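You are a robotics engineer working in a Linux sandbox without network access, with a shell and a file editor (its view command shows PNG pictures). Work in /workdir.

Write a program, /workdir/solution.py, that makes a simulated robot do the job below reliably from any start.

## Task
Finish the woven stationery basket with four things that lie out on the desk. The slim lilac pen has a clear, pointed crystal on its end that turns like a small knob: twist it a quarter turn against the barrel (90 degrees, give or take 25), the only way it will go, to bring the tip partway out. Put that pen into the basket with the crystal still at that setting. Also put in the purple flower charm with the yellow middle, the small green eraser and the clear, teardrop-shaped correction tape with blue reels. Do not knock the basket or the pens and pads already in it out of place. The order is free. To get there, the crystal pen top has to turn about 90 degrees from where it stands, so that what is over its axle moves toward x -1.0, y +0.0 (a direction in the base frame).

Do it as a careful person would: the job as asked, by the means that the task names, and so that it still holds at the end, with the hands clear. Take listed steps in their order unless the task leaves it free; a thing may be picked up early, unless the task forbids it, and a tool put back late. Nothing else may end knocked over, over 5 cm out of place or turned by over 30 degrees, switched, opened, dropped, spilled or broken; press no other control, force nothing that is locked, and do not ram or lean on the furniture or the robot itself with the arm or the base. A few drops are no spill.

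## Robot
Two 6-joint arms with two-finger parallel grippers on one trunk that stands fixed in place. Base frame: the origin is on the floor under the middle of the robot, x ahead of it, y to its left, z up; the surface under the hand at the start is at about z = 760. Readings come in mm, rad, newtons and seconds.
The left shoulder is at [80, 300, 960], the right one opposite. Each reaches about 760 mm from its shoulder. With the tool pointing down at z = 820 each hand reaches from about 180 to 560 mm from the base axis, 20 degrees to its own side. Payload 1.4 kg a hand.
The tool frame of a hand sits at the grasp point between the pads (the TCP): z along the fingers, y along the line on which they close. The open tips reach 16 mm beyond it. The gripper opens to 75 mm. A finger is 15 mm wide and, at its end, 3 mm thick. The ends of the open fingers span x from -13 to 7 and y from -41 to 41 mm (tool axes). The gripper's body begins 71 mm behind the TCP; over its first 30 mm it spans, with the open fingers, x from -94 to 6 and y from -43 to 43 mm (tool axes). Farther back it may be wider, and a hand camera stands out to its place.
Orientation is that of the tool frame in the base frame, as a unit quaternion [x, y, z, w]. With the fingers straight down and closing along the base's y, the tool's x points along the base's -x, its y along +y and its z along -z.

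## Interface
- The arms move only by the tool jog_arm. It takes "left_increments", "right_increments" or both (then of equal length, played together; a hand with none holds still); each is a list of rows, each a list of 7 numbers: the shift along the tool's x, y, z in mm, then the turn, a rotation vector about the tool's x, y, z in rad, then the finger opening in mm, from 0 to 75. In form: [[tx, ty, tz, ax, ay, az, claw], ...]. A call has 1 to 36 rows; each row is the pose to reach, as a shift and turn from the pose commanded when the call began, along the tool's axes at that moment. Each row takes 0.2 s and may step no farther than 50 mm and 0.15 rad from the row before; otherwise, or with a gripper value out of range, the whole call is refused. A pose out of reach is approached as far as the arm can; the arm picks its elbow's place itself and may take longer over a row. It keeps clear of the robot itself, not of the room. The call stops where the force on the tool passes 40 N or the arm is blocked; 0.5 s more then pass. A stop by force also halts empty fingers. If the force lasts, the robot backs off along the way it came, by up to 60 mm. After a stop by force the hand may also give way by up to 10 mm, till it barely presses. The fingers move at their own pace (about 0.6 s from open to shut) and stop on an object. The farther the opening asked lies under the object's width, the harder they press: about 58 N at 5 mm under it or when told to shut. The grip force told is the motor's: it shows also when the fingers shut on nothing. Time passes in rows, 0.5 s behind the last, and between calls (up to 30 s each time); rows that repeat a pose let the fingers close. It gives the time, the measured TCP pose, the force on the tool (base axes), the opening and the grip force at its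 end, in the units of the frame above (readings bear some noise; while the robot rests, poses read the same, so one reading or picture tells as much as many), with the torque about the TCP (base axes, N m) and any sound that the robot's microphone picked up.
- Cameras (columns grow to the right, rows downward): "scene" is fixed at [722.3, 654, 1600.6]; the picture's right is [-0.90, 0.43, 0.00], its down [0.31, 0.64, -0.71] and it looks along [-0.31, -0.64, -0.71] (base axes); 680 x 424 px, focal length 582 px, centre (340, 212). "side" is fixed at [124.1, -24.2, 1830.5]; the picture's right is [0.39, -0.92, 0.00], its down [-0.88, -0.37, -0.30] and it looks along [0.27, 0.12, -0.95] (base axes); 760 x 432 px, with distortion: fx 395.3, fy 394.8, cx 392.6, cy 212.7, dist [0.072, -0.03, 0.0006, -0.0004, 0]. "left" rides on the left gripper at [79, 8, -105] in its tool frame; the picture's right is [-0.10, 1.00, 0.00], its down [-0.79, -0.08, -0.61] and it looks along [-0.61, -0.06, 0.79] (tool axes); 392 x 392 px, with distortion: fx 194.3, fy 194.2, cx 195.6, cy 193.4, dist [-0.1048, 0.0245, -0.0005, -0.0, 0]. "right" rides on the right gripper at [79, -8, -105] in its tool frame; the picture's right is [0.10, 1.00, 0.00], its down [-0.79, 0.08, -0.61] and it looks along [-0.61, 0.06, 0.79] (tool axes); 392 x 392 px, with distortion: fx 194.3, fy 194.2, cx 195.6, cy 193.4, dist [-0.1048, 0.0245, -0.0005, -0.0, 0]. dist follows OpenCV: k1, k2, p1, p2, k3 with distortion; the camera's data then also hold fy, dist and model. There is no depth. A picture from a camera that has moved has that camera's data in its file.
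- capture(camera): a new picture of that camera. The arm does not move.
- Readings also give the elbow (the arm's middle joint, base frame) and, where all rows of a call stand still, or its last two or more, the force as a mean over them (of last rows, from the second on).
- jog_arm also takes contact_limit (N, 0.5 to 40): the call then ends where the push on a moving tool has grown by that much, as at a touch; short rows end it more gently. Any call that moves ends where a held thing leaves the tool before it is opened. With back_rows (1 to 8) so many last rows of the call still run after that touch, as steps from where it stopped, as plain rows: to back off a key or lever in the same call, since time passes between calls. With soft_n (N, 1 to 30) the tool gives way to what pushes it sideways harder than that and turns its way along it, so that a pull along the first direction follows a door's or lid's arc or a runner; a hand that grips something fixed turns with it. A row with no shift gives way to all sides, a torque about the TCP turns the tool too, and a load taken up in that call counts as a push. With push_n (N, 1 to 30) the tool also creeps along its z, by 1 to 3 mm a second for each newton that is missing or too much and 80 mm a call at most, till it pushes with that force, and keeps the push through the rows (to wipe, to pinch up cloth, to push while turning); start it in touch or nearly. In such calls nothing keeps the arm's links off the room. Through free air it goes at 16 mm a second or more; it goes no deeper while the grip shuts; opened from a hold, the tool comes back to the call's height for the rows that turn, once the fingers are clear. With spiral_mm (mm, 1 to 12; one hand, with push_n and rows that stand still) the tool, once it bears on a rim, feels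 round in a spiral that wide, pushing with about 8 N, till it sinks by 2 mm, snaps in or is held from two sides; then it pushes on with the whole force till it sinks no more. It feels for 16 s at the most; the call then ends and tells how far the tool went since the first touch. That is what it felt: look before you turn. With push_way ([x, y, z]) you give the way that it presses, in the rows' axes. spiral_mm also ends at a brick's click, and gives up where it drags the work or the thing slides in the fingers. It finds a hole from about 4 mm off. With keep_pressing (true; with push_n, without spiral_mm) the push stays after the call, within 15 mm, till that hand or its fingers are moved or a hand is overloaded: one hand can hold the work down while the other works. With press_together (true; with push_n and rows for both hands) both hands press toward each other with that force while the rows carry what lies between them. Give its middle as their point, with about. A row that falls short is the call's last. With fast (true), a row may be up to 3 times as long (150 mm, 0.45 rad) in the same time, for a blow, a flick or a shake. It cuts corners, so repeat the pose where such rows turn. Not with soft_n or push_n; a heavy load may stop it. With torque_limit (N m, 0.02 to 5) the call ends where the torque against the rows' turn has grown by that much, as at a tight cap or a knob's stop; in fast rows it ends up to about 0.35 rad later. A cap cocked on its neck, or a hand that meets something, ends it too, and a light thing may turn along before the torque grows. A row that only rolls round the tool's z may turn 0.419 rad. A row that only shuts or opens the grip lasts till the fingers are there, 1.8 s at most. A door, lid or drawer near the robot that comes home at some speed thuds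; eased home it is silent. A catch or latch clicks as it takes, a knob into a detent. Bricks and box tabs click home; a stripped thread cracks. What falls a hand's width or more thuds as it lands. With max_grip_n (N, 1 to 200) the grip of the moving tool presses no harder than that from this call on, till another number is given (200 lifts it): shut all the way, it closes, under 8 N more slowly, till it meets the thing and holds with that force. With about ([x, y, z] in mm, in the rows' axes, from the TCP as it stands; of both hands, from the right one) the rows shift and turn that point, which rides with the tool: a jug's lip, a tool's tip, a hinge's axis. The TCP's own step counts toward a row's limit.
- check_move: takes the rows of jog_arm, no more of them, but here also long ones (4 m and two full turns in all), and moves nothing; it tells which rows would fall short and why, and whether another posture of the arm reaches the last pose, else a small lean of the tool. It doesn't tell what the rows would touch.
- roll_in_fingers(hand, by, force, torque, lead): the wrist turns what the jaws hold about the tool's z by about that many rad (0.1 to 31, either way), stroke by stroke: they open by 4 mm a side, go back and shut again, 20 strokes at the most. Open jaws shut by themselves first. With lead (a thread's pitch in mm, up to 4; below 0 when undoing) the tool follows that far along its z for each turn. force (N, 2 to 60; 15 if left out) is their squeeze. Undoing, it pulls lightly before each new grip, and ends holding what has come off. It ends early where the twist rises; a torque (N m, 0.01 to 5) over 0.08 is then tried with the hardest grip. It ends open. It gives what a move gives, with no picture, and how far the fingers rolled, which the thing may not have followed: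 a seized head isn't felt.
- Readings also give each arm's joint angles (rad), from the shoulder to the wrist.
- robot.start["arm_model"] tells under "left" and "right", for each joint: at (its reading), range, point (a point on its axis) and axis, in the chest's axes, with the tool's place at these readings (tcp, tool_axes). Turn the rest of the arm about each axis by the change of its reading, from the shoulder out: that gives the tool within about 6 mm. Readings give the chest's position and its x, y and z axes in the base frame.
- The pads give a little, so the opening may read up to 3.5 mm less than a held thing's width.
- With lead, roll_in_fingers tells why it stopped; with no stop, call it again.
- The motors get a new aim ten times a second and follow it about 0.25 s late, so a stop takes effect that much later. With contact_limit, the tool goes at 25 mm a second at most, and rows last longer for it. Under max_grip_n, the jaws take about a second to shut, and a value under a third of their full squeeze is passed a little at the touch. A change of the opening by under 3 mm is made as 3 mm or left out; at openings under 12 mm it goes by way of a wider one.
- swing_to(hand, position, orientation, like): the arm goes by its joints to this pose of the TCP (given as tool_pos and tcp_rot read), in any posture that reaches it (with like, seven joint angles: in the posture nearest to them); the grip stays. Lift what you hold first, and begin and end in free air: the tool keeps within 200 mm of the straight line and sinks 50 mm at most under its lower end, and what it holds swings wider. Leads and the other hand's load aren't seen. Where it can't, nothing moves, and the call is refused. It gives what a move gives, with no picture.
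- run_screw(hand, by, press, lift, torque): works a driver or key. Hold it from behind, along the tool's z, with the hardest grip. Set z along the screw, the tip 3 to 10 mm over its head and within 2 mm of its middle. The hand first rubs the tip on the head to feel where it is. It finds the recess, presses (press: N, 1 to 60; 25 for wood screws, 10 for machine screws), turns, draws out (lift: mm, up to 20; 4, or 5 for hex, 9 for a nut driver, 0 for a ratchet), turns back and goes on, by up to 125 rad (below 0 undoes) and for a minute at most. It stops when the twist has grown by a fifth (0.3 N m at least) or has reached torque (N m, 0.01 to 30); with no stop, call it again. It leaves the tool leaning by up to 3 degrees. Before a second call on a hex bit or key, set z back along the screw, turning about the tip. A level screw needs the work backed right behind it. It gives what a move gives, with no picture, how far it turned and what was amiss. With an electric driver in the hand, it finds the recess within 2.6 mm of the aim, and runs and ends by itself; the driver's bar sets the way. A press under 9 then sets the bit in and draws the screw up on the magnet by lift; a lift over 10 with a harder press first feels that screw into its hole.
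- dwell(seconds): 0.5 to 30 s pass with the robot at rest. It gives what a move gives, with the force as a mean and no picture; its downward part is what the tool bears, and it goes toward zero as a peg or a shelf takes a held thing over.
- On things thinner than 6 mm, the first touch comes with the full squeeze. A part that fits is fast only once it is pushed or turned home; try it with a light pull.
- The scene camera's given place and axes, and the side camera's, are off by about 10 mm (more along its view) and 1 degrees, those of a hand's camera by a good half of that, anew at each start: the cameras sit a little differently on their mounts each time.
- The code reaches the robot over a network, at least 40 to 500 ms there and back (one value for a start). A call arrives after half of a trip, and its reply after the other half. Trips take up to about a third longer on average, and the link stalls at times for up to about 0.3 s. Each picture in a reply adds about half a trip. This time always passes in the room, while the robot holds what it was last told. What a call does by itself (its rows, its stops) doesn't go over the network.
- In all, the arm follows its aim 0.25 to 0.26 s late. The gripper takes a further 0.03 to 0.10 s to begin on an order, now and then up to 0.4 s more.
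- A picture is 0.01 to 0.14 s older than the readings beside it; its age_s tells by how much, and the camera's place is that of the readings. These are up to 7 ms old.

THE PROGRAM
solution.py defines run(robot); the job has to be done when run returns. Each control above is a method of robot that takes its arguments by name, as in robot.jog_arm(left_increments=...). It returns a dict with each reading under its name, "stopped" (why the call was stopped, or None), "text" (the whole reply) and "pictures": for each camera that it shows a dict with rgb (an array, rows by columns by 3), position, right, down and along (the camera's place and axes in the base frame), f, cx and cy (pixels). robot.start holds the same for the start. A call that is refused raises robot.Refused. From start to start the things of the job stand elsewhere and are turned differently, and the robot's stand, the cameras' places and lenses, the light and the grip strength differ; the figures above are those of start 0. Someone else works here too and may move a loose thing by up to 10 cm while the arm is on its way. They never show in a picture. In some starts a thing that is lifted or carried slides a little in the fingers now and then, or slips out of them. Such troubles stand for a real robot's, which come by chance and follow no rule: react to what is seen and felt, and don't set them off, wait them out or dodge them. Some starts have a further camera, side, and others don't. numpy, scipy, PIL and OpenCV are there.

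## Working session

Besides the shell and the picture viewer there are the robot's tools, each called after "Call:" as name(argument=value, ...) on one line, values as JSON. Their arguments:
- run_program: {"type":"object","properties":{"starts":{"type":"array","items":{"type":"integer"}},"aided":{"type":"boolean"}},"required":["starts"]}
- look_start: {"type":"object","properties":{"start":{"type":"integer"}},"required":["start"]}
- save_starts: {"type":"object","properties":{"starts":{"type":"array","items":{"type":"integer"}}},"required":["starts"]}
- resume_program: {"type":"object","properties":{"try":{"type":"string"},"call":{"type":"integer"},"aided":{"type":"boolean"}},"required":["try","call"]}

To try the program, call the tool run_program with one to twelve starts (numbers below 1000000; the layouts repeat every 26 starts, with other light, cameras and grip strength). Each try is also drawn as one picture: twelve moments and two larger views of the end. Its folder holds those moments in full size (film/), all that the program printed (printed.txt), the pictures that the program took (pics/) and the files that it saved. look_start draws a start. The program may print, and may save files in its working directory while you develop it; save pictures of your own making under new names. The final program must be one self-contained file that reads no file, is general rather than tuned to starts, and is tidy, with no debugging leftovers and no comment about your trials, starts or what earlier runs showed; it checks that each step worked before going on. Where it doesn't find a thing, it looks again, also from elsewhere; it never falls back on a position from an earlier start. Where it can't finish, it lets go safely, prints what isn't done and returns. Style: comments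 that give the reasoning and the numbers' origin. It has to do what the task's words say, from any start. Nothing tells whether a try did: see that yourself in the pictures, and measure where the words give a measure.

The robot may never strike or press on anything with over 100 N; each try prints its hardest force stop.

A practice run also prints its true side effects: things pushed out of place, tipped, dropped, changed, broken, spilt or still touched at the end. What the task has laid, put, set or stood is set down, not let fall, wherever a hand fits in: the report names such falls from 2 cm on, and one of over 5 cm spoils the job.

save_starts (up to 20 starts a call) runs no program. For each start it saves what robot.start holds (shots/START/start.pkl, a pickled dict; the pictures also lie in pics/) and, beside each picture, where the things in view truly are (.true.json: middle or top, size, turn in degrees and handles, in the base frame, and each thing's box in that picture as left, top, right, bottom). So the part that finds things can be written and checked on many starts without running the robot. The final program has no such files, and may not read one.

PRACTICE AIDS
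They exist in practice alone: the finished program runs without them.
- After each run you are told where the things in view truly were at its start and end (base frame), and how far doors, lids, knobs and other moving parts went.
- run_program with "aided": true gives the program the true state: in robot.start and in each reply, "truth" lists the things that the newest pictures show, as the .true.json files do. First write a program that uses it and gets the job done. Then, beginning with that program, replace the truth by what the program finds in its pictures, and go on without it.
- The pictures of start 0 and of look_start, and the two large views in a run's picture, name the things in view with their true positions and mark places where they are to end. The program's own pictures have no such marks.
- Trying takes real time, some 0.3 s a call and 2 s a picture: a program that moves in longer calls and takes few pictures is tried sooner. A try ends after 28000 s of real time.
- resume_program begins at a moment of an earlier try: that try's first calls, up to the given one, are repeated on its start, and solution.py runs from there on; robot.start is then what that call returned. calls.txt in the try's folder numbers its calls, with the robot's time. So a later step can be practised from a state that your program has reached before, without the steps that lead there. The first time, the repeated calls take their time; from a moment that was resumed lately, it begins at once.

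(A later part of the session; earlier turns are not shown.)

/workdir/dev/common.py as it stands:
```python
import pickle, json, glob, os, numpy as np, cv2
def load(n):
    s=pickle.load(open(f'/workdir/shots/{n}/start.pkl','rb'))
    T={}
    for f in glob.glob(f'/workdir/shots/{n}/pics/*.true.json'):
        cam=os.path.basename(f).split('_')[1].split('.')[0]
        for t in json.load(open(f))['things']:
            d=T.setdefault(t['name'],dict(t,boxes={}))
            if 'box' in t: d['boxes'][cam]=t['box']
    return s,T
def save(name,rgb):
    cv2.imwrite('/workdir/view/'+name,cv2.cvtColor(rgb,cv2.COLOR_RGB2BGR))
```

View /workdir/view/scenes0.png

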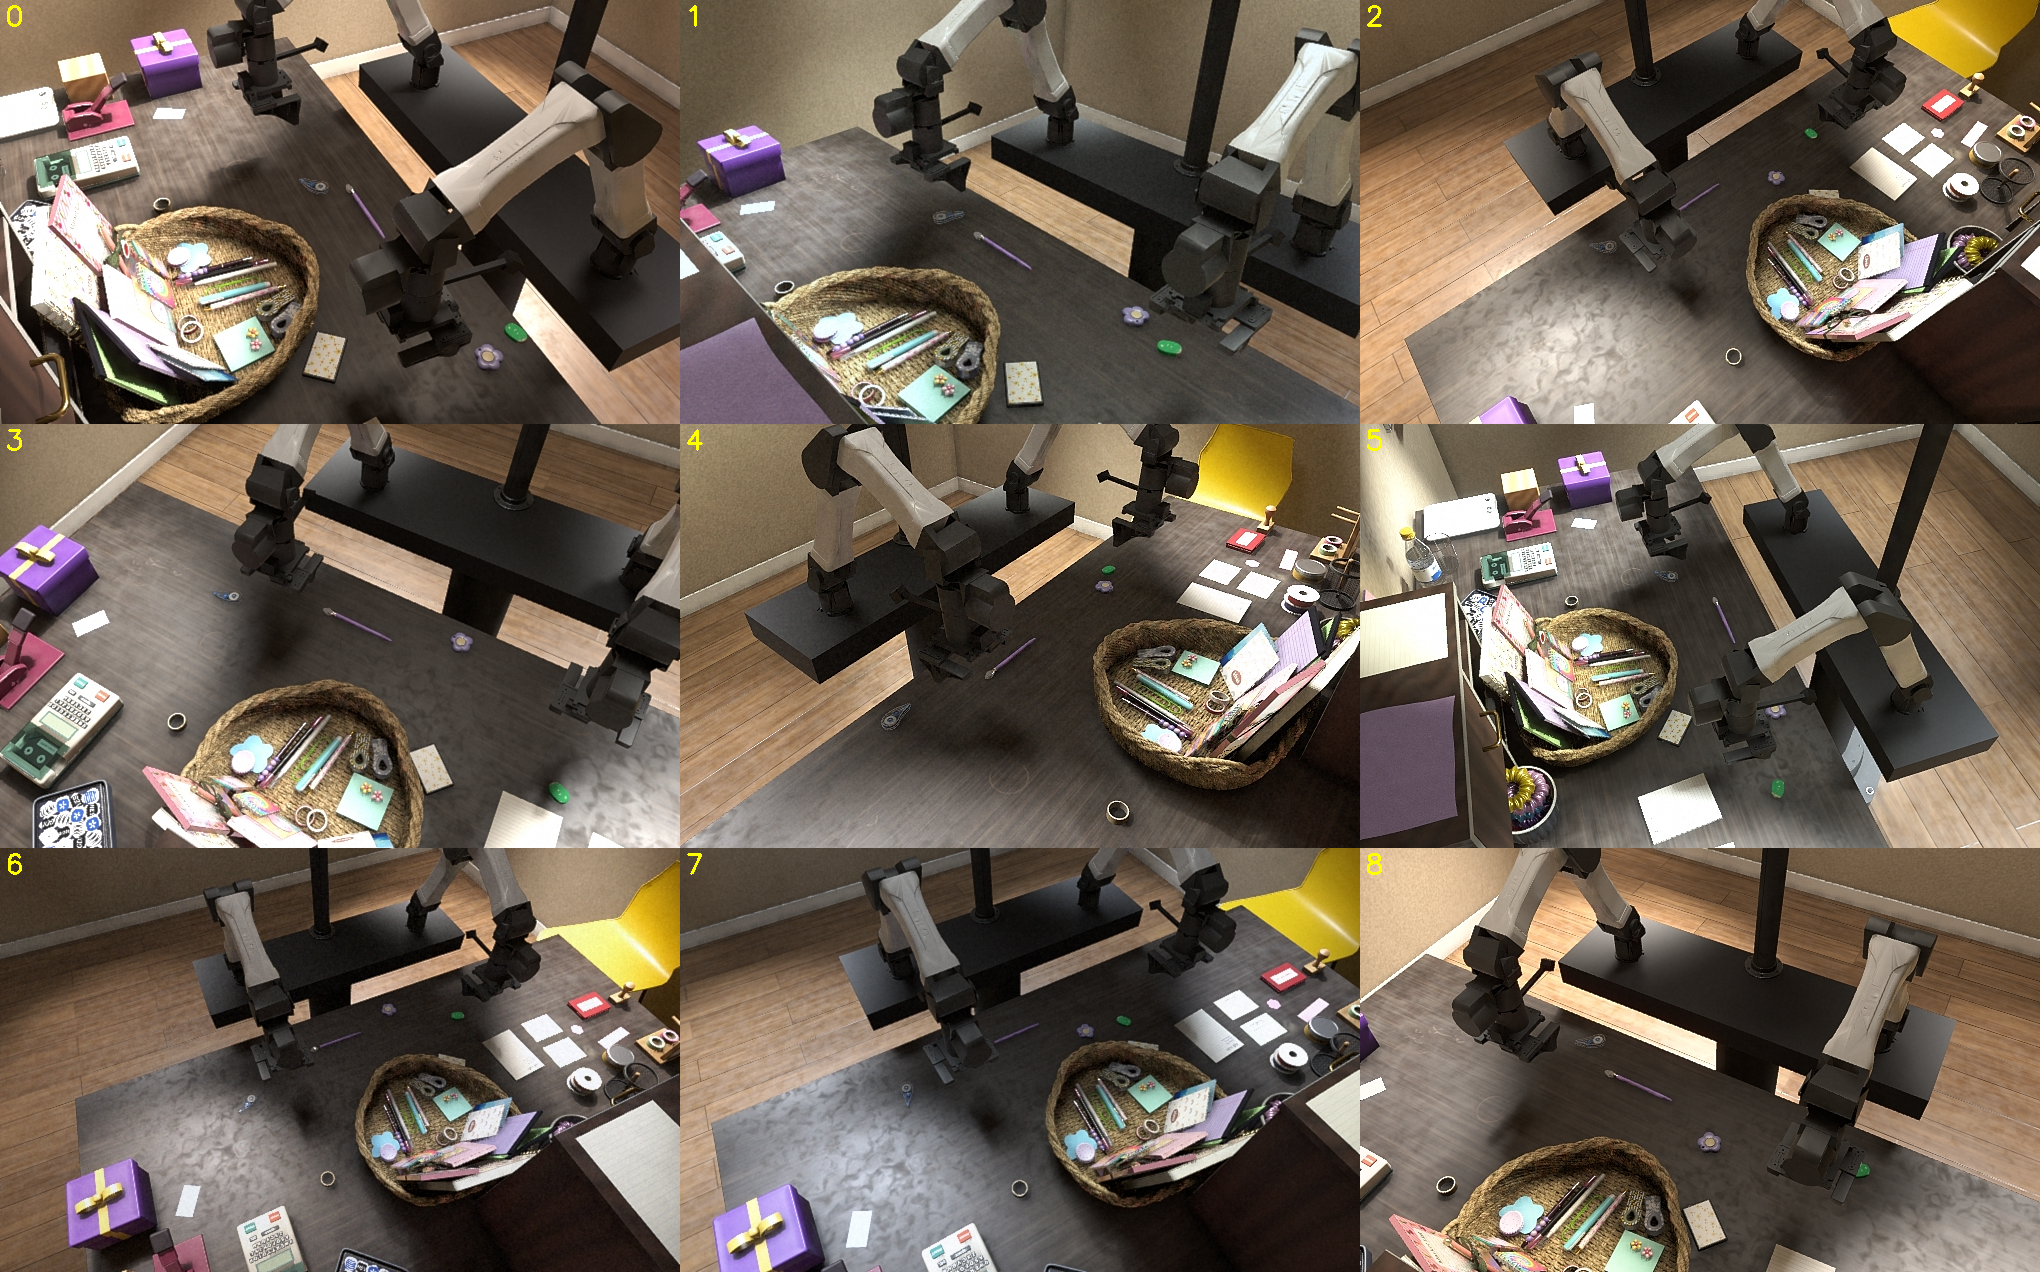

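View /workdir/view/b.png

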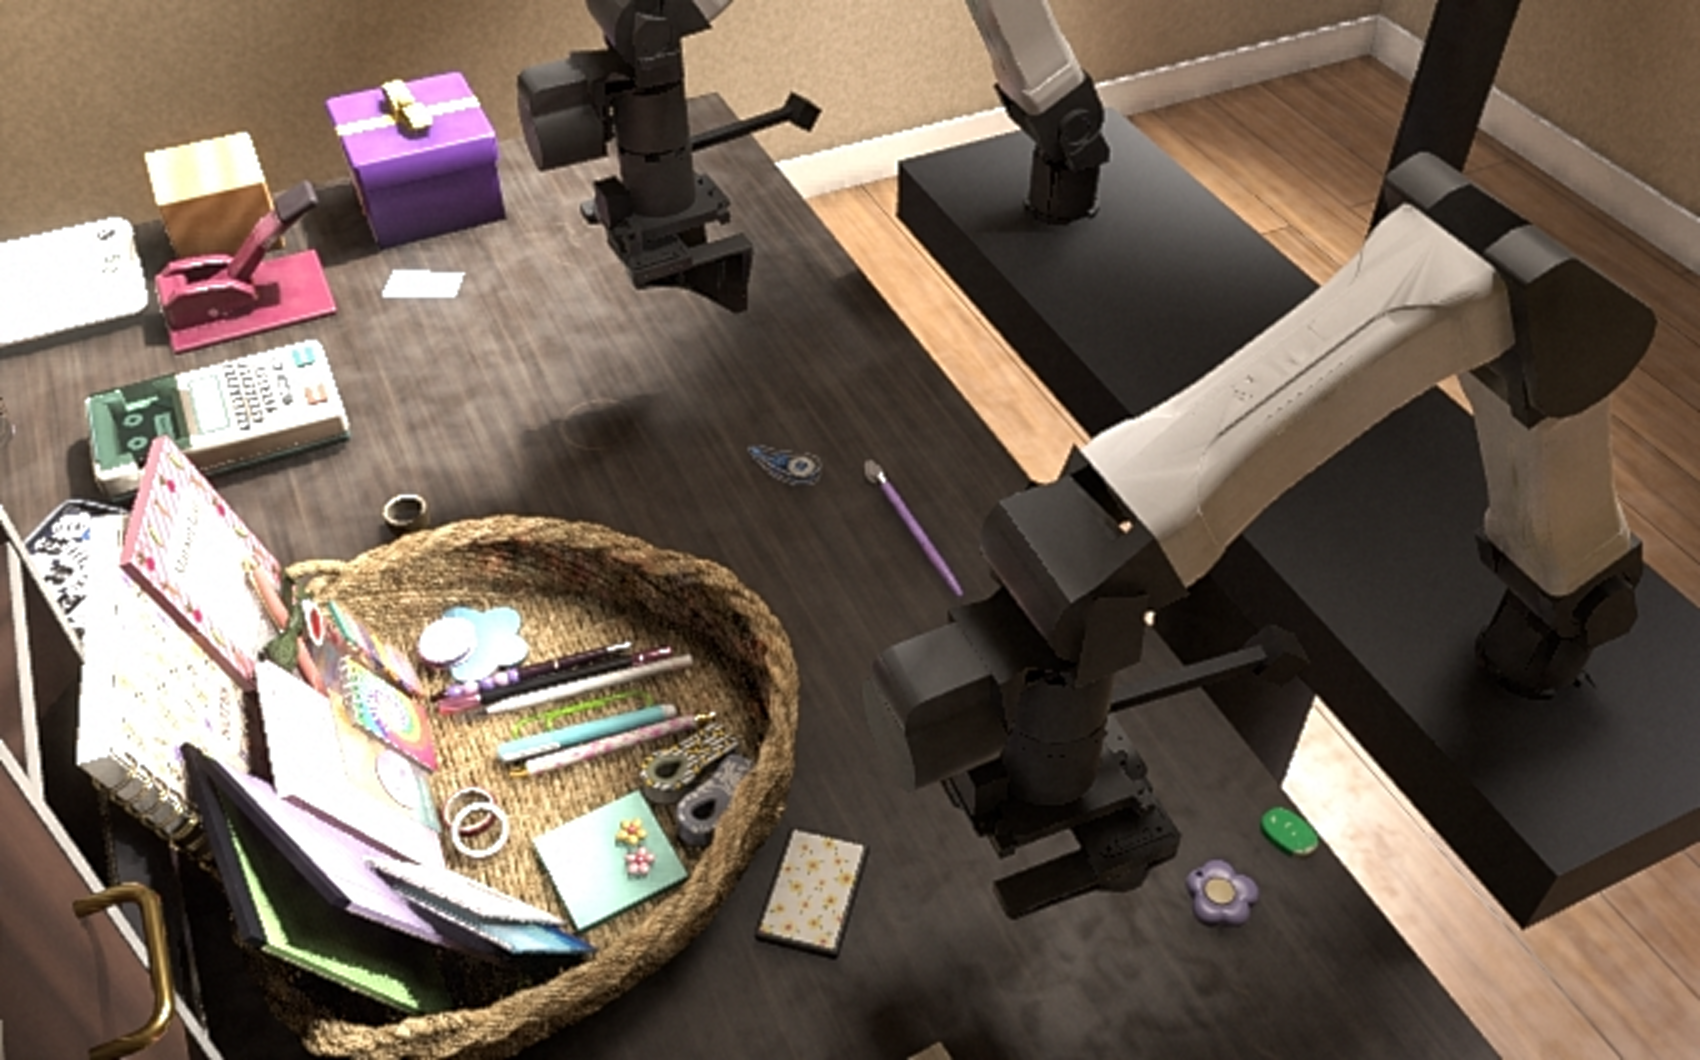

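View /workdir/view/a.png

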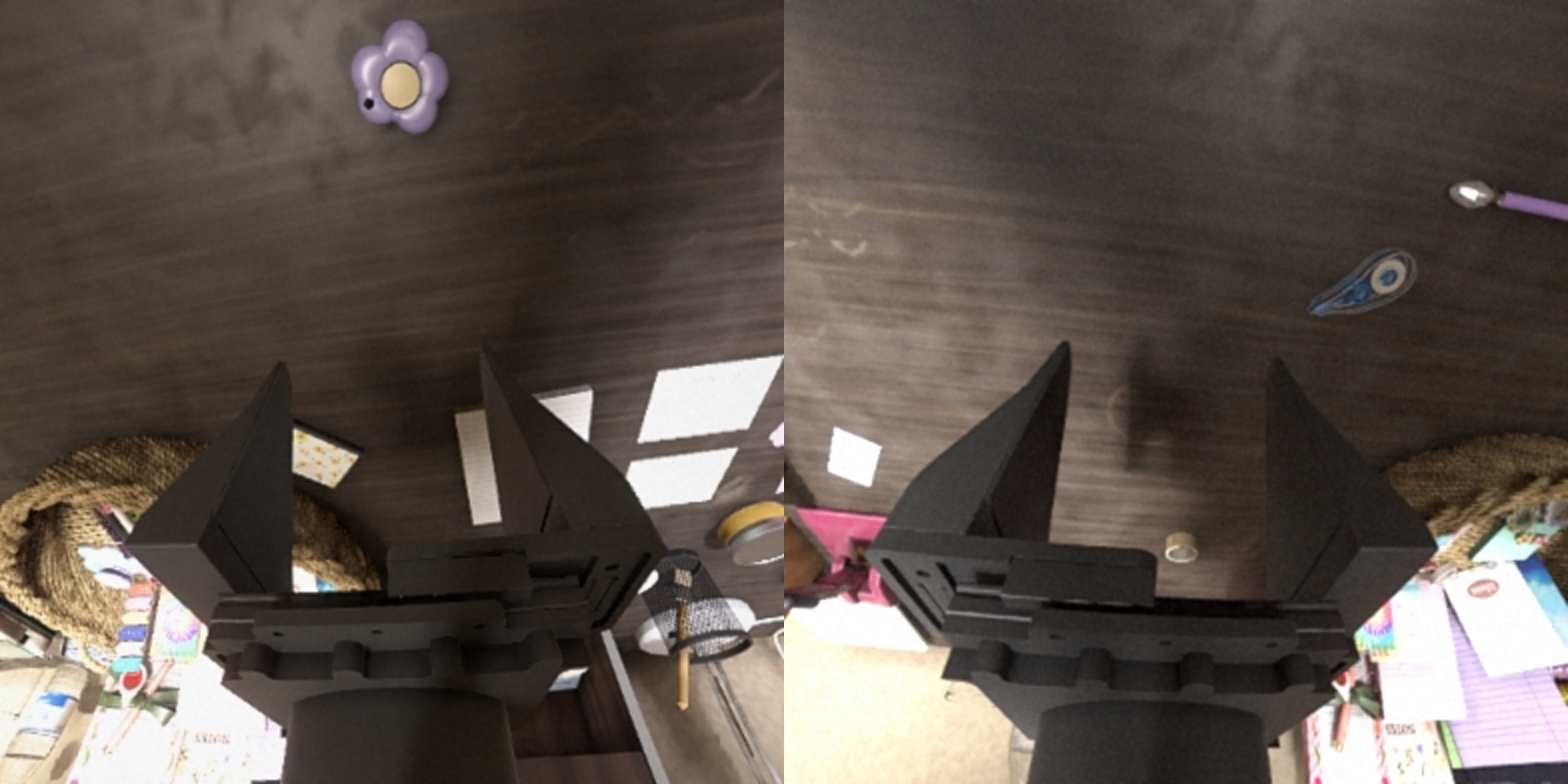

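```bash
cd /workdir/dev; cat > kin.py <<'E'
import numpy as np
from scipy.spatial.transform import Rotation as Rot
def rv(v): return Rot.from_rotvec(v).as_matrix()
class Arm:
    def __init__(s,start,side):
        m=start['arm_model'][side]
        s.use=[i for i in range(7) if np.linalg.norm(m['axis'][i])>0.5]
        s.at=np.array(m['at'])[s.use]; s.rng=np.array(m['range'])[s.use]
        s.pt=np.array(m['point'])[s.use]+np.array(start['chest position'])
        s.ax=np.array(m['axis'])[s.use]; s.ax/=np.linalg.norm(s.ax,axis=1)[:,None]
        s.tcp=np.array(m['tcp'])+np.array(start['chest position'])
        s.R=Rot.from_matrix(np.array(m['tool_axes']).T).as_matrix()
    def fk(s,q,full=False):
        R=np.eye(3);t=np.zeros(3);P=[];A=[]
        for i in range(6):
            P.append(R@s.pt[i]+t);A.append(R@s.ax[i])
            r=rv(s.ax[i]*(q[i]-s.at[i]))
            t=t+R@(s.pt[i]-r@s.pt[i]);R=R@r
        p=R@s.tcp+t
        if full: return p,R@s.R,np.array(P),np.array(A)
        return p,R@s.R
    def ik(s,p,R,q0=None,margin=0.03):
        q=s.at.copy() if q0 is None else np.array(q0,float)
        for it in range(100):
            pp,RR,P,A=s.fk(q,True)
            e=np.r_[p-pp,200*Rot.from_matrix(R@RR.T).as_rotvec()]
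            if np.linalg.norm(e)<0.05: break
            J=np.vstack([np.cross(A,pp-P).T,200*A.T])
            dq=np.linalg.solve(J.T@J+100*np.eye(6),J.T@e)
            dq*=min(1,0.3/np.abs(dq).max())
            q=np.clip(q+dq,s.rng[:,0]+margin,s.rng[:,1]-margin)
        return q,np.linalg.norm(e)
def frame(z,x):
    z=np.array(z,float);z/=np.linalg.norm(z);x=np.array(x,float);x=x-z*(x@z);x/=np.linalg.norm(x)
    return np.c_[x,np.cross(z,x),z]
E
python3 -c "
from common import *; from kin import *
np.set_printoptions(precision=2,suppress=True)
s,T=load(0)
for side,sg in (('left',1),('right',-1)):
  a=Arm(s,side)
  for tgt in [(600,0),(650,0),(700,0),(650,50),(700,50),(700,100),(650,-100),(700,-100),(750,0)]:
    p=np.array([tgt[0],tgt[1]*sg,790.])
    d=p[:2]-[60,300*sg];d/=np.linalg.norm(d)
    out=[]
    for roll in (0,60,-60,90,-90):
      for tilt in range(0,80,5):
        t=np.radians(tilt)
        R=frame([d[0]*np.sin(t),d[1]*np.sin(t),-np.cos(t)],[-d[0],-d[1],0])@rv([0,0,np.radians(roll)])
        q,e=a.ik(p,R)
        if e<1: out.append((roll,tilt));break
    print(side,p,out)
  break
"
python3 -c "
from common import *
for n in (0,):
    s,T=load(n)
    for k,t in T.items(): print(k,t['centre'],t.get('size'),t.get('yaw'))
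names=set()
for n in range(26):
    s,T=load(n); b=np.array(T['woven basket']['centre'])
    for k,t in T.items():
        names.add((k,tuple((np.array(t['centre'])-b*[1,1,0]).tolist()),str(t.get('size')),t.get('yaw')) if not any(w in k for w in ('charm','eraser','correction')) else ('',))
for x in sorted(names): print(x)
"
```

```text
left [600.   0. 790.] [(0, 35), (60, 30), (-60, 30), (90, 25), (-90, 25)]
left [650.   0. 790.] [(0, 45), (60, 40), (-60, 40), (90, 35), (-90, 35)]
left [700.   0. 790.] [(0, 55), (60, 55), (-60, 55), (90, 50), (-90, 50)]
left [650.  50. 790.] [(0, 40), (60, 35), (-60, 35), (90, 30), (-90, 30)]
left [700.  50. 790.] [(0, 50), (60, 45), (-60, 45), (90, 40), (-90, 40)]
left [700. 100. 790.] [(0, 45), (60, 40), (-60, 40), (90, 35), (-90, 35)]
left [ 650. -100.  790.] [(0, 60), (60, 55), (-60, 55), (90, 50), (-90, 50)]
left [ 700. -100.  790.] [(60, 75), (-60, 75), (90, 75), (-90, 75)]
left [750.   0. 790.] [(0, 75), (60, 75), (-60, 75), (90, 70), (-90, 70)]
lilac crystal pen [330.0, -23.0, 764.0] [7.0, 7.0, 81.0] 0.0
crystal pen top [331.0, -111.0, 766.0] None None
woven basket [683.0, 45.0, 809.0] [411.0, 393.0, 98.0] -90.0
flower charm [303.0, 321.0, 766.0] [48.0, 45.0, 12.0] -164.0
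marbled eraser [233.0, 302.0, 765.0] [27.0, 39.0, 10.0] -163.0
correction tape [397.0, -177.0, 766.0] [31.0, 68.0, 12.0] -134.0
correction tape takeup reel [398.0, -179.0, 765.0] None None
correction tape supply reel [385.0, -166.0, 765.0] None None
floral pocket mirror [541.0, 205.0, 765.0] [85.0, 56.0, 9.0] -130.0
order pad [585.0, 390.0, 764.0] [105.0, 148.0, 8.0] -86.0
grey floral bag clip lever [570.0, 118.0, 781.0] None None
grey floral bag clip [572.0, 120.0, 775.0] [34.0, 75.0, 11.0] -55.0
lemon print bag clip lever [577.0, 82.0, 781.0] None None
pink flower magnet [638.0, 148.0, 783.0] [20.0, 20.0, 10.0] -90.0
lemon print bag clip [580.0, 83.0, 775.0] [34.0, 75.0, 11.0] -69.0
cream note card [540.0, 540.0, 761.0] [100.0, 75.0, 1.0] -90.0
('',)
('black twin marker', (-47.0, -71.0, 775.0), '[11.0, 11.0, 158.0]', 83.0)
('cream note card', (-143.0, 495.0, 761.0), '[100.0, 75.0, 1.0]', -90.0)
('crystal pen top', (-352.0, -156.0, 766.0), 'None', None)
('empty tape core', (17.0, -295.0, 767.0), '[34.0, 34.0, 15.0]', -90.0)
('floral pocket mirror', (-142.0, 160.0, 765.0), '[85.0, 56.0, 9.0]', -130.0)
('flower sticky note pad', (1.0, -133.0, 772.0), '[74.0, 72.0, 6.0]', -90.0)
('green note card', (-43.0, 495.0, 761.0), '[100.0, 75.0, 1.0]', -90.0)
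('grey floral bag clip', (-111.0, 75.0, 775.0), '[34.0, 75.0, 11.0]', -55.0)
('grey floral bag clip lever', (-113.0, 73.0, 781.0), 'None', None)
('lemon print bag clip', (-103.0, 38.0, 775.0), '[34.0, 75.0, 11.0]', -69.0)
('lemon print bag clip lever', (-106.0, 37.0, 781.0), 'None', None)
('lilac crystal pen', (-353.0, -68.0, 764.0), '[7.0, 7.0, 81.0]', 0.0)
('long marker cap', (-112.0, -63.0, 775.0), '[12.0, 12.0, 29.0]', 83.0)
('mint sticky note pad', (-29.0, 88.0, 774.0), '[76.0, 76.0, 9.0]', -85.0)
('order pad', (-98.0, 345.0, 764.0), '[105.0, 148.0, 8.0]', -86.0)
('paper flower', (-93.0, 590.0, 760.0), '[36.0, 31.0, 1.0]', -80.0)
('pink flower magnet', (-45.0, 103.0, 783.0), '[20.0, 20.0, 10.0]', -90.0)
('white pencil', (-58.0, -58.0, 774.0), '[9.0, 9.0, 159.0]', 83.0)
('woven basket', (0.0, 0.0, 809.0), '[411.0, 393.0, 98.0]', -90.0)
('yellow flower magnet', (-47.0, 79.0, 783.0), '[20.0, 20.0, 10.0]', -90.0)
```

```bash
cd /workdir/dev; cat >> common.py <<'E'
def project(p,X):
    X=np.asarray(X,float)-p['position']
    z=X@p['along'];x=X@p['right']/z;y=X@p['down']/z
    if 'dist' in p:
        k1,k2,p1,p2,k3=p['dist'];r2=x*x+y*y;g=1+k1*r2+k2*r2*r2+k3*r2**3
        x,y=x*g+2*p1*x*y+p2*(r2+2*x*x),y*g+p1*(r2+2*y*y)+2*p2*x*y
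    return np.stack([p['f']*x+p['cx'],p.get('fy',p['f'])*y+p['cy']],-1)
def topdown(p,x0,x1,y0,y1,z,res=1.0):
    xs=np.arange(x1,x0,-res);ys=np.arange(y1,y0,-res)
    X,Y=np.meshgrid(xs,ys,indexing='ij')
    uv=project(p,np.stack([X,Y,np.full_like(X,z)],-1)).astype(np.float32)
    return cv2.remap(p['rgb'],uv[...,0]-0.5,uv[...,1]-0.5,cv2.INTER_CUBIC)
E
python3 -c "
from common import *
ims=[]
for n in (3,8,15,17,22,0):
    s,T=load(n); b=T['woven basket']['centre']
    im=topdown(s['pictures']['scene' if n else 'side'],b[0]-260,b[0]+140,b[1]-240,b[1]+240,775,0.75)
    for dx in range(-250,140,50):
        for dy in range(-200,240,50):
            cv2.circle(im,(int((240-dy)/.75),int((140-dx)/.75)),5 if dx==dy==0 else 2,(255,0,0),-1)
    ims.append(im)
save('a.png',np.vstack([np.hstack(ims[:3]),np.hstack(ims[3:])]))
for n in range(26):
    s,T=load(n);p=s['pictures']; print(n,p['side']['position'],p['side']['along'],p['side']['f'],p['scene']['f'],p['left']['f'],p['left']['dist'][:2],p['left']['rgb'].shape,p['scene']['rgb'].shape,'dist' in p['scene'])
"
```

```text
0 [ 124.1  -24.2 1830.5] [ 0.2749  0.1159 -0.9545] 395.3 582.5 194.3 [-0.1048  0.0245] (392, 392, 3) (424, 680, 3) False
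1 [ 194.6  152.4 1822.9] [ 0.2061 -0.2082 -0.9561] 399.4 582.5 194.3 [-0.1048  0.0245] (392, 392, 3) (424, 680, 3) False
2 [ 295.2  172.6 1877. ] [ 0.0338 -0.265  -0.9637] 423.4 425.4 194.3 [-0.1048  0.0245] (392, 392, 3) (424, 680, 3) False
3 [ 688.8 -204.2 2223.8] [-0.1638  0.0556 -0.9849] 460.9 546.1 194.3 [-0.1048  0.0245] (392, 392, 3) (424, 680, 3) False
4 [ 384.3 -379.9 2258.8] [ 0.0605  0.1804 -0.9817] 580.3 528.1 194.3 [-0.1048  0.0245] (392, 392, 3) (424, 680, 3) False
5 [ 276.8  357.5 2185.9] [ 0.0512 -0.2278 -0.9724] 580.3 582.5 194.3 [-0.1048  0.0245] (392, 392, 3) (424, 680, 3) False
6 [ 116.    38.2 1800.6] [ 0.2933 -0.0772 -0.9529] 363.7 378.0 194.3 [-0.1048  0.0245] (392, 392, 3) (424, 680, 3) False
7 [ 362.   100.7 1869.7] [ 0.0744 -0.2244 -0.9717] 522.6 430.8 194.3 [-0.1048  0.0245] (392, 392, 3) (424, 680, 3) False
8 [ 437.8 -159.2 1918.8] [-0.0827  0.1184 -0.9895] 384.1 582.5 194.3 [-0.1048  0.0245] (392, 392, 3) (424, 680, 3) False
9 [ 251.9 -119.  1906.5] [ 0.1305  0.0238 -0.9912] 364.3 510.8 194.3 [-0.1048  0.0245] (392, 392, 3) (424, 680, 3) False
10 [ 324.6   55.1 1842.6] [ 0.0958 -0.1276 -0.9872] 364.9 452.6 194.3 [-0.1048  0.0245] (392, 392, 3) (424, 680, 3) False
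11 [ 814.9 -284.1 2233.5] [-0.2489  0.1292 -0.9599] 516.3 497.7 194.3 [-0.1048  0.0245] (392, 392, 3) (424, 680, 3) False
12 [ 521.2 -105.  1903.1] [-0.0876  0.067  -0.9939] 337.5 582.5 194.3 [-0.1048  0.0245] (392, 392, 3) (424, 680, 3) False
13 [ 271.2  189.2 1885.4] [ 0.0245 -0.2424 -0.9699] 580.3 582.5 194.3 [-0.1048  0.0245] (392, 392, 3) (424, 680, 3) False
14 [ 192.7   73.1 1830.8] [ 0.2677 -0.1266 -0.9552] 453.7 582.5 194.3 [-0.1048  0.0245] (392, 392, 3) (424, 680, 3) False
15 [ 130.8  -61.7 1835.7] [ 0.254   0.075  -0.9643] 362.7 582.5 194.3 [-0.1048  0.0245] (392, 392, 3) (424, 680, 3) False
16 [ 2.0560e+02 -7.0000e-01  1.8186e+03] [ 0.2977  0.0036 -0.9546] 406.1 448.9 194.3 [-0.1048  0.0245] (392, 392, 3) (424, 680, 3) False
17 [ 683.1  183.  2224.3] [-0.1698 -0.1901 -0.967 ] 580.3 582.5 194.3 [-0.1048  0.0245] (392, 392, 3) (424, 680, 3) False
18 [ 354.3 -137.8 1935.2] [ 0.0152  0.0334 -0.9993] 358.0 582.5 194.3 [-0.1048  0.0245] (392, 392, 3) (424, 680, 3) False
19 [ 418.2 -240.8 2267.6] [ 0.0019  0.1139 -0.9935] 580.3 502.3 194.3 [-0.1048  0.0245] (392, 392, 3) (424, 680, 3) False
20 [ 533.6 -196.  1918. ] [-0.0901  0.048  -0.9948] 334.7 431.2 194.3 [-0.1048  0.0245] (392, 392, 3) (424, 680, 3) False
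21 [ 147.   -51.4 1866. ] [ 0.234   0.0279 -0.9718] 421.7 582.5 194.3 [-0.1048  0.0245] (392, 392, 3) (424, 680, 3) False
22 [ 302.6 -140.6 1842. ] [ 0.184   0.0965 -0.9782] 413.8 391.5 194.3 [-0.1048  0.0245] (392, 392, 3) (424, 680, 3) False
23 [ 416.7   84.8 1911.4] [-0.0294 -0.1636 -0.9861] 580.3 582.5 194.3 [-0.1048  0.0245] (392, 392, 3) (424, 680, 3) False
24 [ 505.   -63.6 1968.2] [-0.1186 -0.0925 -0.9886] 429.9 582.5 194.3 [-0.1048  0.0245] (392, 392, 3) (424, 680, 3) False
25 [ 251.1   32.8 1888.2] [ 0.1111 -0.1214 -0.9864] 444.1 582.5 194.3 [-0.1048  0.0245] (392, 392, 3) (424, 680, 3) False
```

View /workdir/view/a.png

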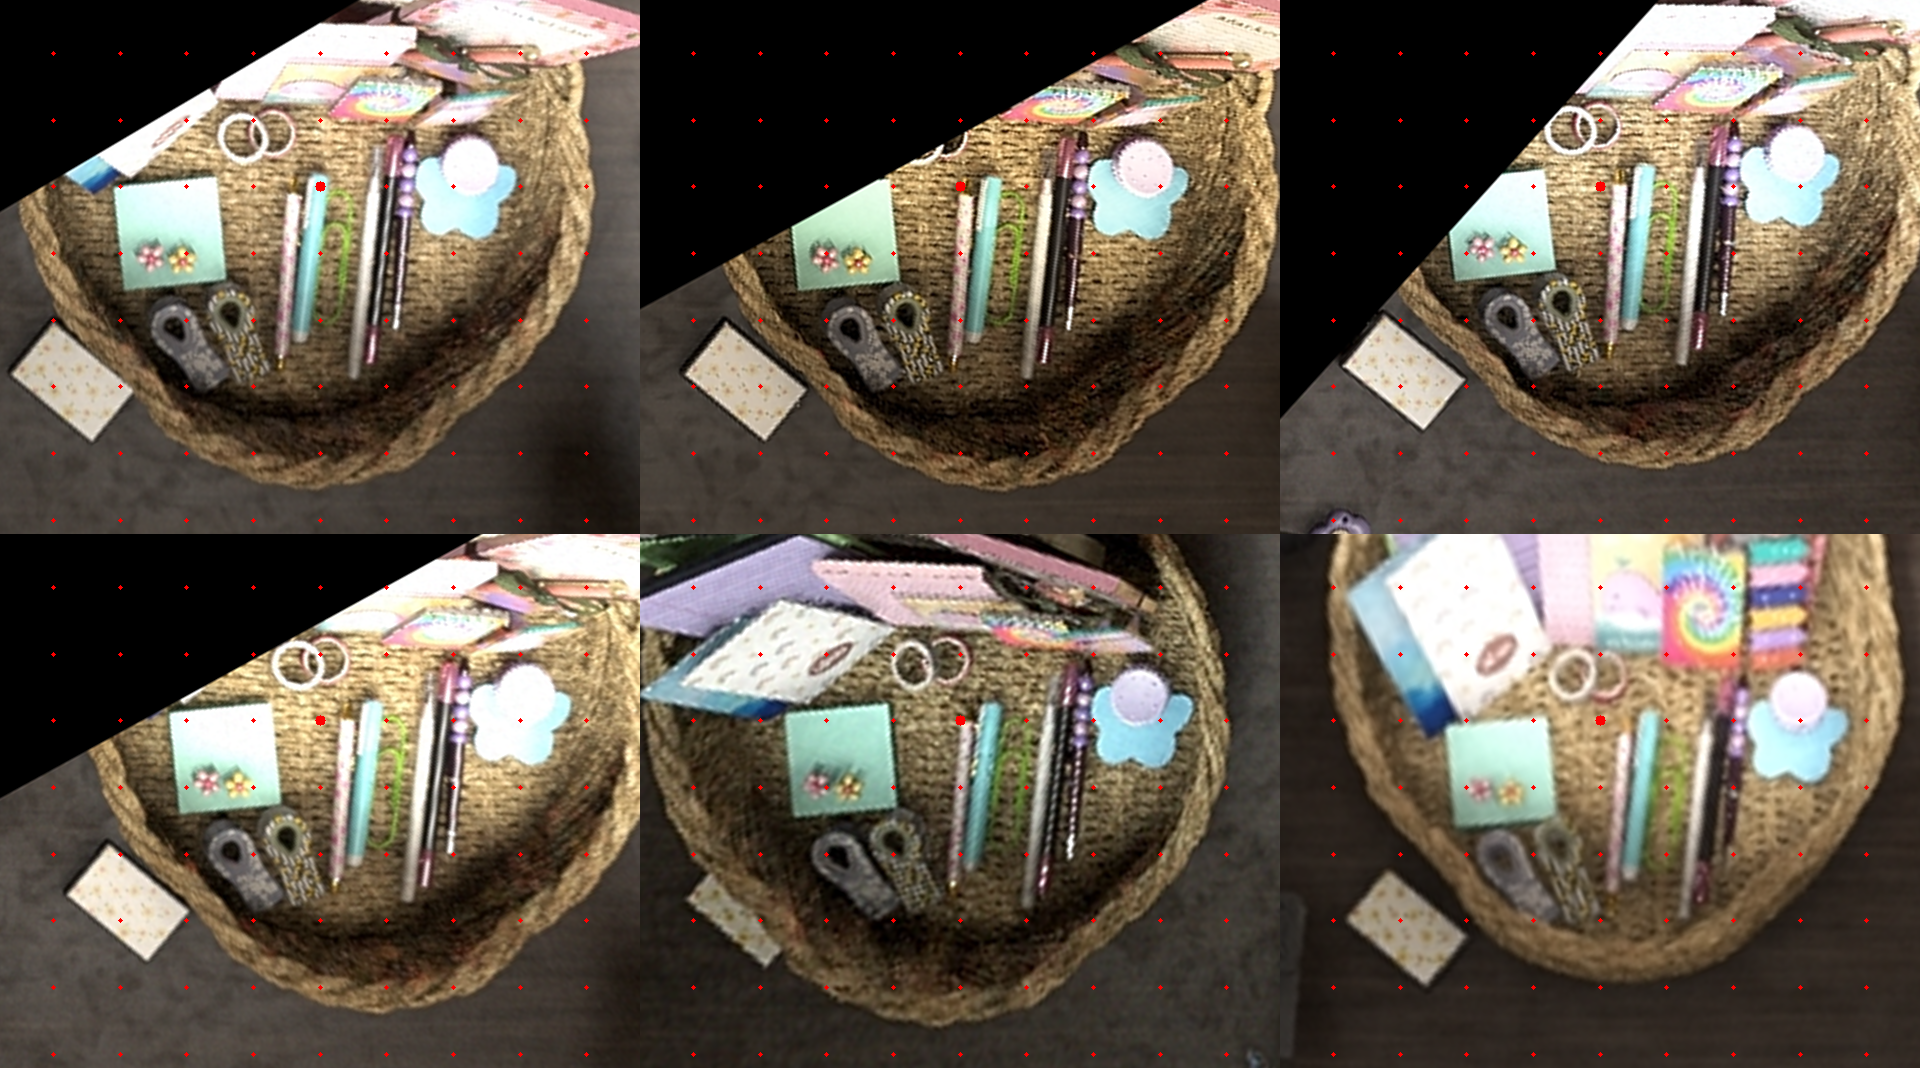

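```bash
cd /workdir; cat > dev/base.py <<'E'
import numpy as np, pickle, cv2
from scipy.spatial.transform import Rotation as Rot
np.set_printoptions(precision=1,suppress=True,linewidth=200)
def rv(v): return Rot.from_rotvec(v).as_matrix()
def frame(z,x):
    z=np.array(z,float);z/=np.linalg.norm(z);x=np.array(x,float);x=x-z*(x@z);x/=np.linalg.norm(x)
    return np.c_[x,np.cross(z,x),z]
LOG=[]
class B:
    def __init__(s,robot):
        s.r=robot;s.last=robot.start;s.open={'left':75,'right':75}
        s.cmd={h:s.pose(h) for h in ('left','right')}
        LOG.append(('start',robot.start))
    def pose(s,h): return np.array(s.last[h+'_tool_pos']),Rot.from_quat(s.last[h+'_tcp_rot']).as_matrix()
    def note(s,tag,r,h):
        s.last={**s.last,**r};LOG.append((tag,r))
        p,R=s.pose(h);cp,cR=s.cmd[h]
        print(tag,h,'t',r.get('time_s'),p,'err',p-cp,np.degrees(Rot.from_matrix(R@cR.T).as_rotvec()),'F',s.last[h+'_force'],'w',s.last[h+'_grip_width'],s.last[h+'_gripper_force'],r.get('stopped'),list(r.get('pictures',{})))
    def go(s,h,p,R=None,w=None,step=25,tag='go',hold=0,**kw):
        cp,cR=s.cmd[h];p=np.array(p,float);R=cR if R is None else R
        if w is not None: s.open[h]=w
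        d=cR.T@(p-cp);a=Rot.from_matrix(cR.T@R).as_rotvec()
        n=int(max(1,np.ceil(np.linalg.norm(d)/step),np.ceil(np.linalg.norm(a)/0.12)))
        rows=[[*(d*k/n),*(a*k/n),s.open[h]] for k in range(1,n+1)]
        rows+=[rows[-1]]*hold
        r=s.r.jog_arm(**{h+'_increments':[[float(v) for v in x] for x in rows]},**kw)
        s.cmd[h]=(p,R);s.note(tag,r,h);return r
    def cap(s,c,tag='cap'):
        r=s.r.capture(camera=c);LOG.append((tag,r));return r
    def dump(s):
        pickle.dump(LOG,open('log.pkl','wb'))
E
cat dev/base.py > solution.py; cat >> solution.py <<'E'
def run(robot):
    b=B(robot)
    T={t['name']:t for t in robot.start['truth']} if isinstance(robot.start['truth'],list) else robot.start['truth']
    print(type(robot.start['truth']), str(robot.start['truth'])[:300])
    try:
        pen=np.array([330,-23,764.]);bas=np.array([683,45,760.])
        r=b.go('left',[400,300,960]); print(r['text']); print(r.keys())
        r=b.cap('scene'); print(r['text']); print(r.keys())
        # look at the basket
        b.go('left',[520,150,1000],frame([0.2,-0.1,-1],[-1,0.5,0]))
        b.go('left',[620,80,950],frame([0.8,-0.3,-1],[-1,0.5,0]))
        b.go('left',[450,100,950],frame([0,0,-1],[-1,0.5,0]))
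        b.go('left',[330,-10,880],frame([0,0,-1],[0,1,0]))
        b.go('left',[330,-10,830],frame([0,0,-1],[0,1,0]),w=40)
        b.go('left',[330,-10,800],frame([0,0,-1],[0,1,0]),w=40)
        b.go('left',[330,-10,900],frame([0,0,-1],[0,1,0]),w=0,hold=3)
        b.go('left',[400,300,900],frame([0,0,-1],[-1,0,0]),w=75)
        b.go('right',[330,-20,880],frame([0,0,-1],[0,-1,0]))
        b.go('right',[330,-20,830],w=40)
        b.go('right',[330,-20,800],w=40)
        b.go('right',[330,-20,900],w=0,hold=3)
        b.go('right',[450,-100,1000],frame([0,0,-1],[-1,-0.5,0]),w=75)
        b.go('right',[620,-30,950],frame([0.8,0.3,-1],[-1,-0.5,0]))
    finally: b.dump()
E
```

```text
(no output)
```

Call:
run_program(starts=[0], aided=true)

```text
start 0: the program ran to its end; ended at 31 s after 16 calls; force stops 0; side effects: none; picture: runs/003_start0/film.png
truly, at the start (base frame, mm): lilac crystal pen middle [330.0, -23.0, 764.0], turned 0.0 degrees; crystal pen top middle [331.0, -111.0, 766.0], turned to 0.0 degrees (shut 0.0, open 180.0); woven basket middle [683.0, 45.0, 809.0], turned -90.0 degrees; flower charm middle [303.0, 321.0, 766.0], turned -164.0 degrees; marbled eraser middle [233.0, 302.0, 765.0], turned -163.0 degrees; correction tape middle [397.0, -177.0, 766.0], turned -134.0 degrees; correction tape takeup reel middle [398.0, -179.0, 765.0], turned to 0.0 degrees (shut 0.0, open 360.0); correction tape supply reel middle [385.0, -166.0, 765.0], turned to 0.0 degrees (shut 0.0, open 360.0); floral pocket mirror middle [541.0, 205.0, 765.0], turned -130.0 degrees; order pad middle [585.0, 390.0, 764.0], turned -86.0 degrees; grey floral bag clip lever middle [570.0, 118.0, 781.0], turned to -0.0 degrees (shut 0.0, open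 20.0); grey floral bag clip middle [572.0, 120.0, 775.0], turned -55.0 degrees; lemon print bag clip lever middle [577.0, 82.0, 781.0], turned to -0.0 degrees (shut 0.0, open 20.0); pink flower magnet middle [638.0, 148.0, 783.0], turned -90.0 degrees; lemon print bag clip middle [580.0, 83.0, 775.0], turned -69.0 degrees; cream note card middle [540.0, 540.0, 761.0], turned -90.0 degrees
truly, at the end (base frame, mm): lilac crystal pen middle [330.0, -23.0, 764.0], turned 0.0 degrees; crystal pen top middle [331.0, -111.0, 766.0], turned to 0.0 degrees (shut 0.0, open 180.0); woven basket middle [683.0, 45.0, 809.0], turned -90.0 degrees; flower charm middle [303.0, 321.0, 766.0], turned -164.0 degrees; marbled eraser middle [233.0, 302.0, 765.0], turned -163.0 degrees; correction tape middle [397.0, -177.0, 766.0], turned -134.0 degrees; lemon print bag clip lever middle [577.0, 82.0, 781.0], turned to -0.0 degrees (shut 0.0, open 20.0); grey floral bag clip lever middle [570.0, 118.0, 781.0], turned to -0.0 degrees (shut 0.0, open 20.0); lemon print bag clip middle [580.0, 83.0, 775.0], turned -69.0 degrees; grey floral bag clip middle [572.0, 120.0, 775.0], turned -55.0 degrees; long marker cap middle [571.0, -18.0, 775.0], turned 83.0 degrees; teal highlighter middle [629.0, 30.0, 776.0], turned 82.0 degrees; floral click pen middle [616.0, 44.0, 774.0], turned 85.0 degrees; white pencil middle [625.0, -13.0, 774.0], turned 83.0 degrees; yellow flower magnet middle [636.0, 124.0, 783.0], turned -90.0 degrees; giant paper clip middle [634.0, 10.0, 771.0], turned -90.0 degrees
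truly, parts that move: crystal pen top turns from 0 (shut) to 180 (open) degrees: 0 at the start, 0 to 0 on the way, 0 at the end; correction tape takeup reel turns from 0 (shut) to 360 (open) degrees: 0 at the start, 0 to 0 on the way, 0 at the end; correction tape supply reel turns from 0 (shut) to 360 (open) degrees: 0 at the start, 0 to 0 on the way, 0 at the end; grey floral bag clip lever turns from 0 (shut) to 20 (open) degrees: -0 at the start, -0 to -0 on the way, -0 at the end; lemon print bag clip lever turns from 0 (shut) to 20 (open) degrees: -0 at the start, -0 to -0 on the way, -0 at the end; blue pocket notebook cover turns from 0 (shut) to 175 (open) degrees: -0 at the start, -0 to -0 on the way, -0 at the end
4, 884.2]
right_tcp_rot: [-0.005, 1.0, -0.003, 0.002]
right_force: [-0.1, 0.0, 0.9]
right_torque: [-0.01, -0.02, -0.01]
right_grip_width: 75.0
right_gripper_force: 0.0
right_joint angles: [0.005, 0.468, 0.0, 1.628, 1.042, 1.578, -0.005]
right_elbow: [198.9, -299.1, 1196.1]
left joints allow a turn about the tool's z of: [2.094, -2.094]
chest position: [-0.1, -0.0, 960.0]
chest axes: [[1.0, 0.0, 0.0], [0.0, 1.0, 0.0], [0.0, 0.0, 1.0]]
dict_keys(['stopped', 'text', 'time_s', 'left_tool_pos', 'left_tcp_rot', 'left_force', 'left_torque', 'left_grip_width', 'left_gripper_force', 'left_joint angles', 'left_elbow', 'right_tool_pos', 'right_tcp_rot', 'right_force', 'right_torque', 'right_grip_width', 'right_gripper_force', 'right_joint angles', 'right_elbow', "left joints allow a turn about the tool's z of", 'chest position', 'chest axes', 'truth', 'pictures'])
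taken
dict_keys(['stopped', 'text', 'taken', 'truth', 'pictures'])
go left t 3.7 [500.8 185.3 987.2] err [-19.2  35.3 -12.8] [-0.2  0.3  6.8] F [6.7, -1.7, 1.6] w 75.0 0.1 None []
go left t 5.7 [594.7 131.  929.9] err [-25.3  51.  -20.1] [0.5 3.3 6.6] F [8.2, -2.6, 1.6] w 75.0 0.0 None []
go left t 7.7 [425.8 131.2 945.2] err [-24.2  31.2  -4.8] [0.4 1.8 6.6] F [6.0, -2.0, 2.4] w 75.0 0.0 None []
go left t 10.4 [313.8   7.9 873.6] err [-16.2  17.9  -6.4] [0.8 2.9 7.1] F [4.4, -5.0, 0.4] w 75.0 0.1 None []
go left t 11.5 [312.6   7.3 830.2] err [-17.4  17.3   0.2] [0.4 2.5 6.9] F [-1.1, 1.3, 1.6] w 40.0 0.1 None []
go left t 12.6 [311.9   6.3 800.6] err [-18.1  16.3   0.6] [0.3 2.4 6.8] F [1.6, -1.8, 0.0] w 40.0 0.0 None []
go left t 14.7 [313.1   8.3 887.9] err [-16.9  18.3 -12.1] [1.5 3.3 6.6] F [-0.6, 0.6, -2.6] w 0.0 44.9 None []
go left t 18.2 [346.8 323.2 896.3] err [-53.2  23.2  -3.7] [0.6 2.8 6.3] F [-6.1, 0.1, -2.0] w 75.0 0.1 None []
go right t 21.7 [329.7 -21.6 881.6] err [-0.3 -1.6  1.6] [ 0.3 -0.2 -0.5] F [-1.6, -2.1, -1.3] w 75.0 0.1 None []
go right t 22.8 [331.5 -18.7 834.3] err [1.5 1.3 4.3] [ 0.6 -0.4 -0.3] F [0.5, 0.3, 2.1] w 40.0 0.1 None []
go right t 23.9 [331.3 -18.4 805.2] err [1.3 1.6 5.2] [ 0.5 -0.3 -0.2] F [-0.6, 0.5, 1.6] w 40.0 0.3 None []
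go right t 26.0 [328.3 -23.2 892.6] err [-1.7 -3.2 -7.4] [-0.6  0.6 -0.2] F [0.0, -0.5, -2.3] w 0.0 44.5 None []
go right t 28.1 [399.7 -68.7 961.1] err [-50.3  31.3 -38.9] [ 0.2 -0.7 25.7] F [-3.1, -2.5, -0.7] w 75.0 0.1 None []
go right t 30.4 [527.3  64.7 918.4] err [-92.7  94.7 -31.6] [-0.1 -1.1 24.9] F [-2.5, -3.5, 1.0] w 75.0 0.1 None []
```

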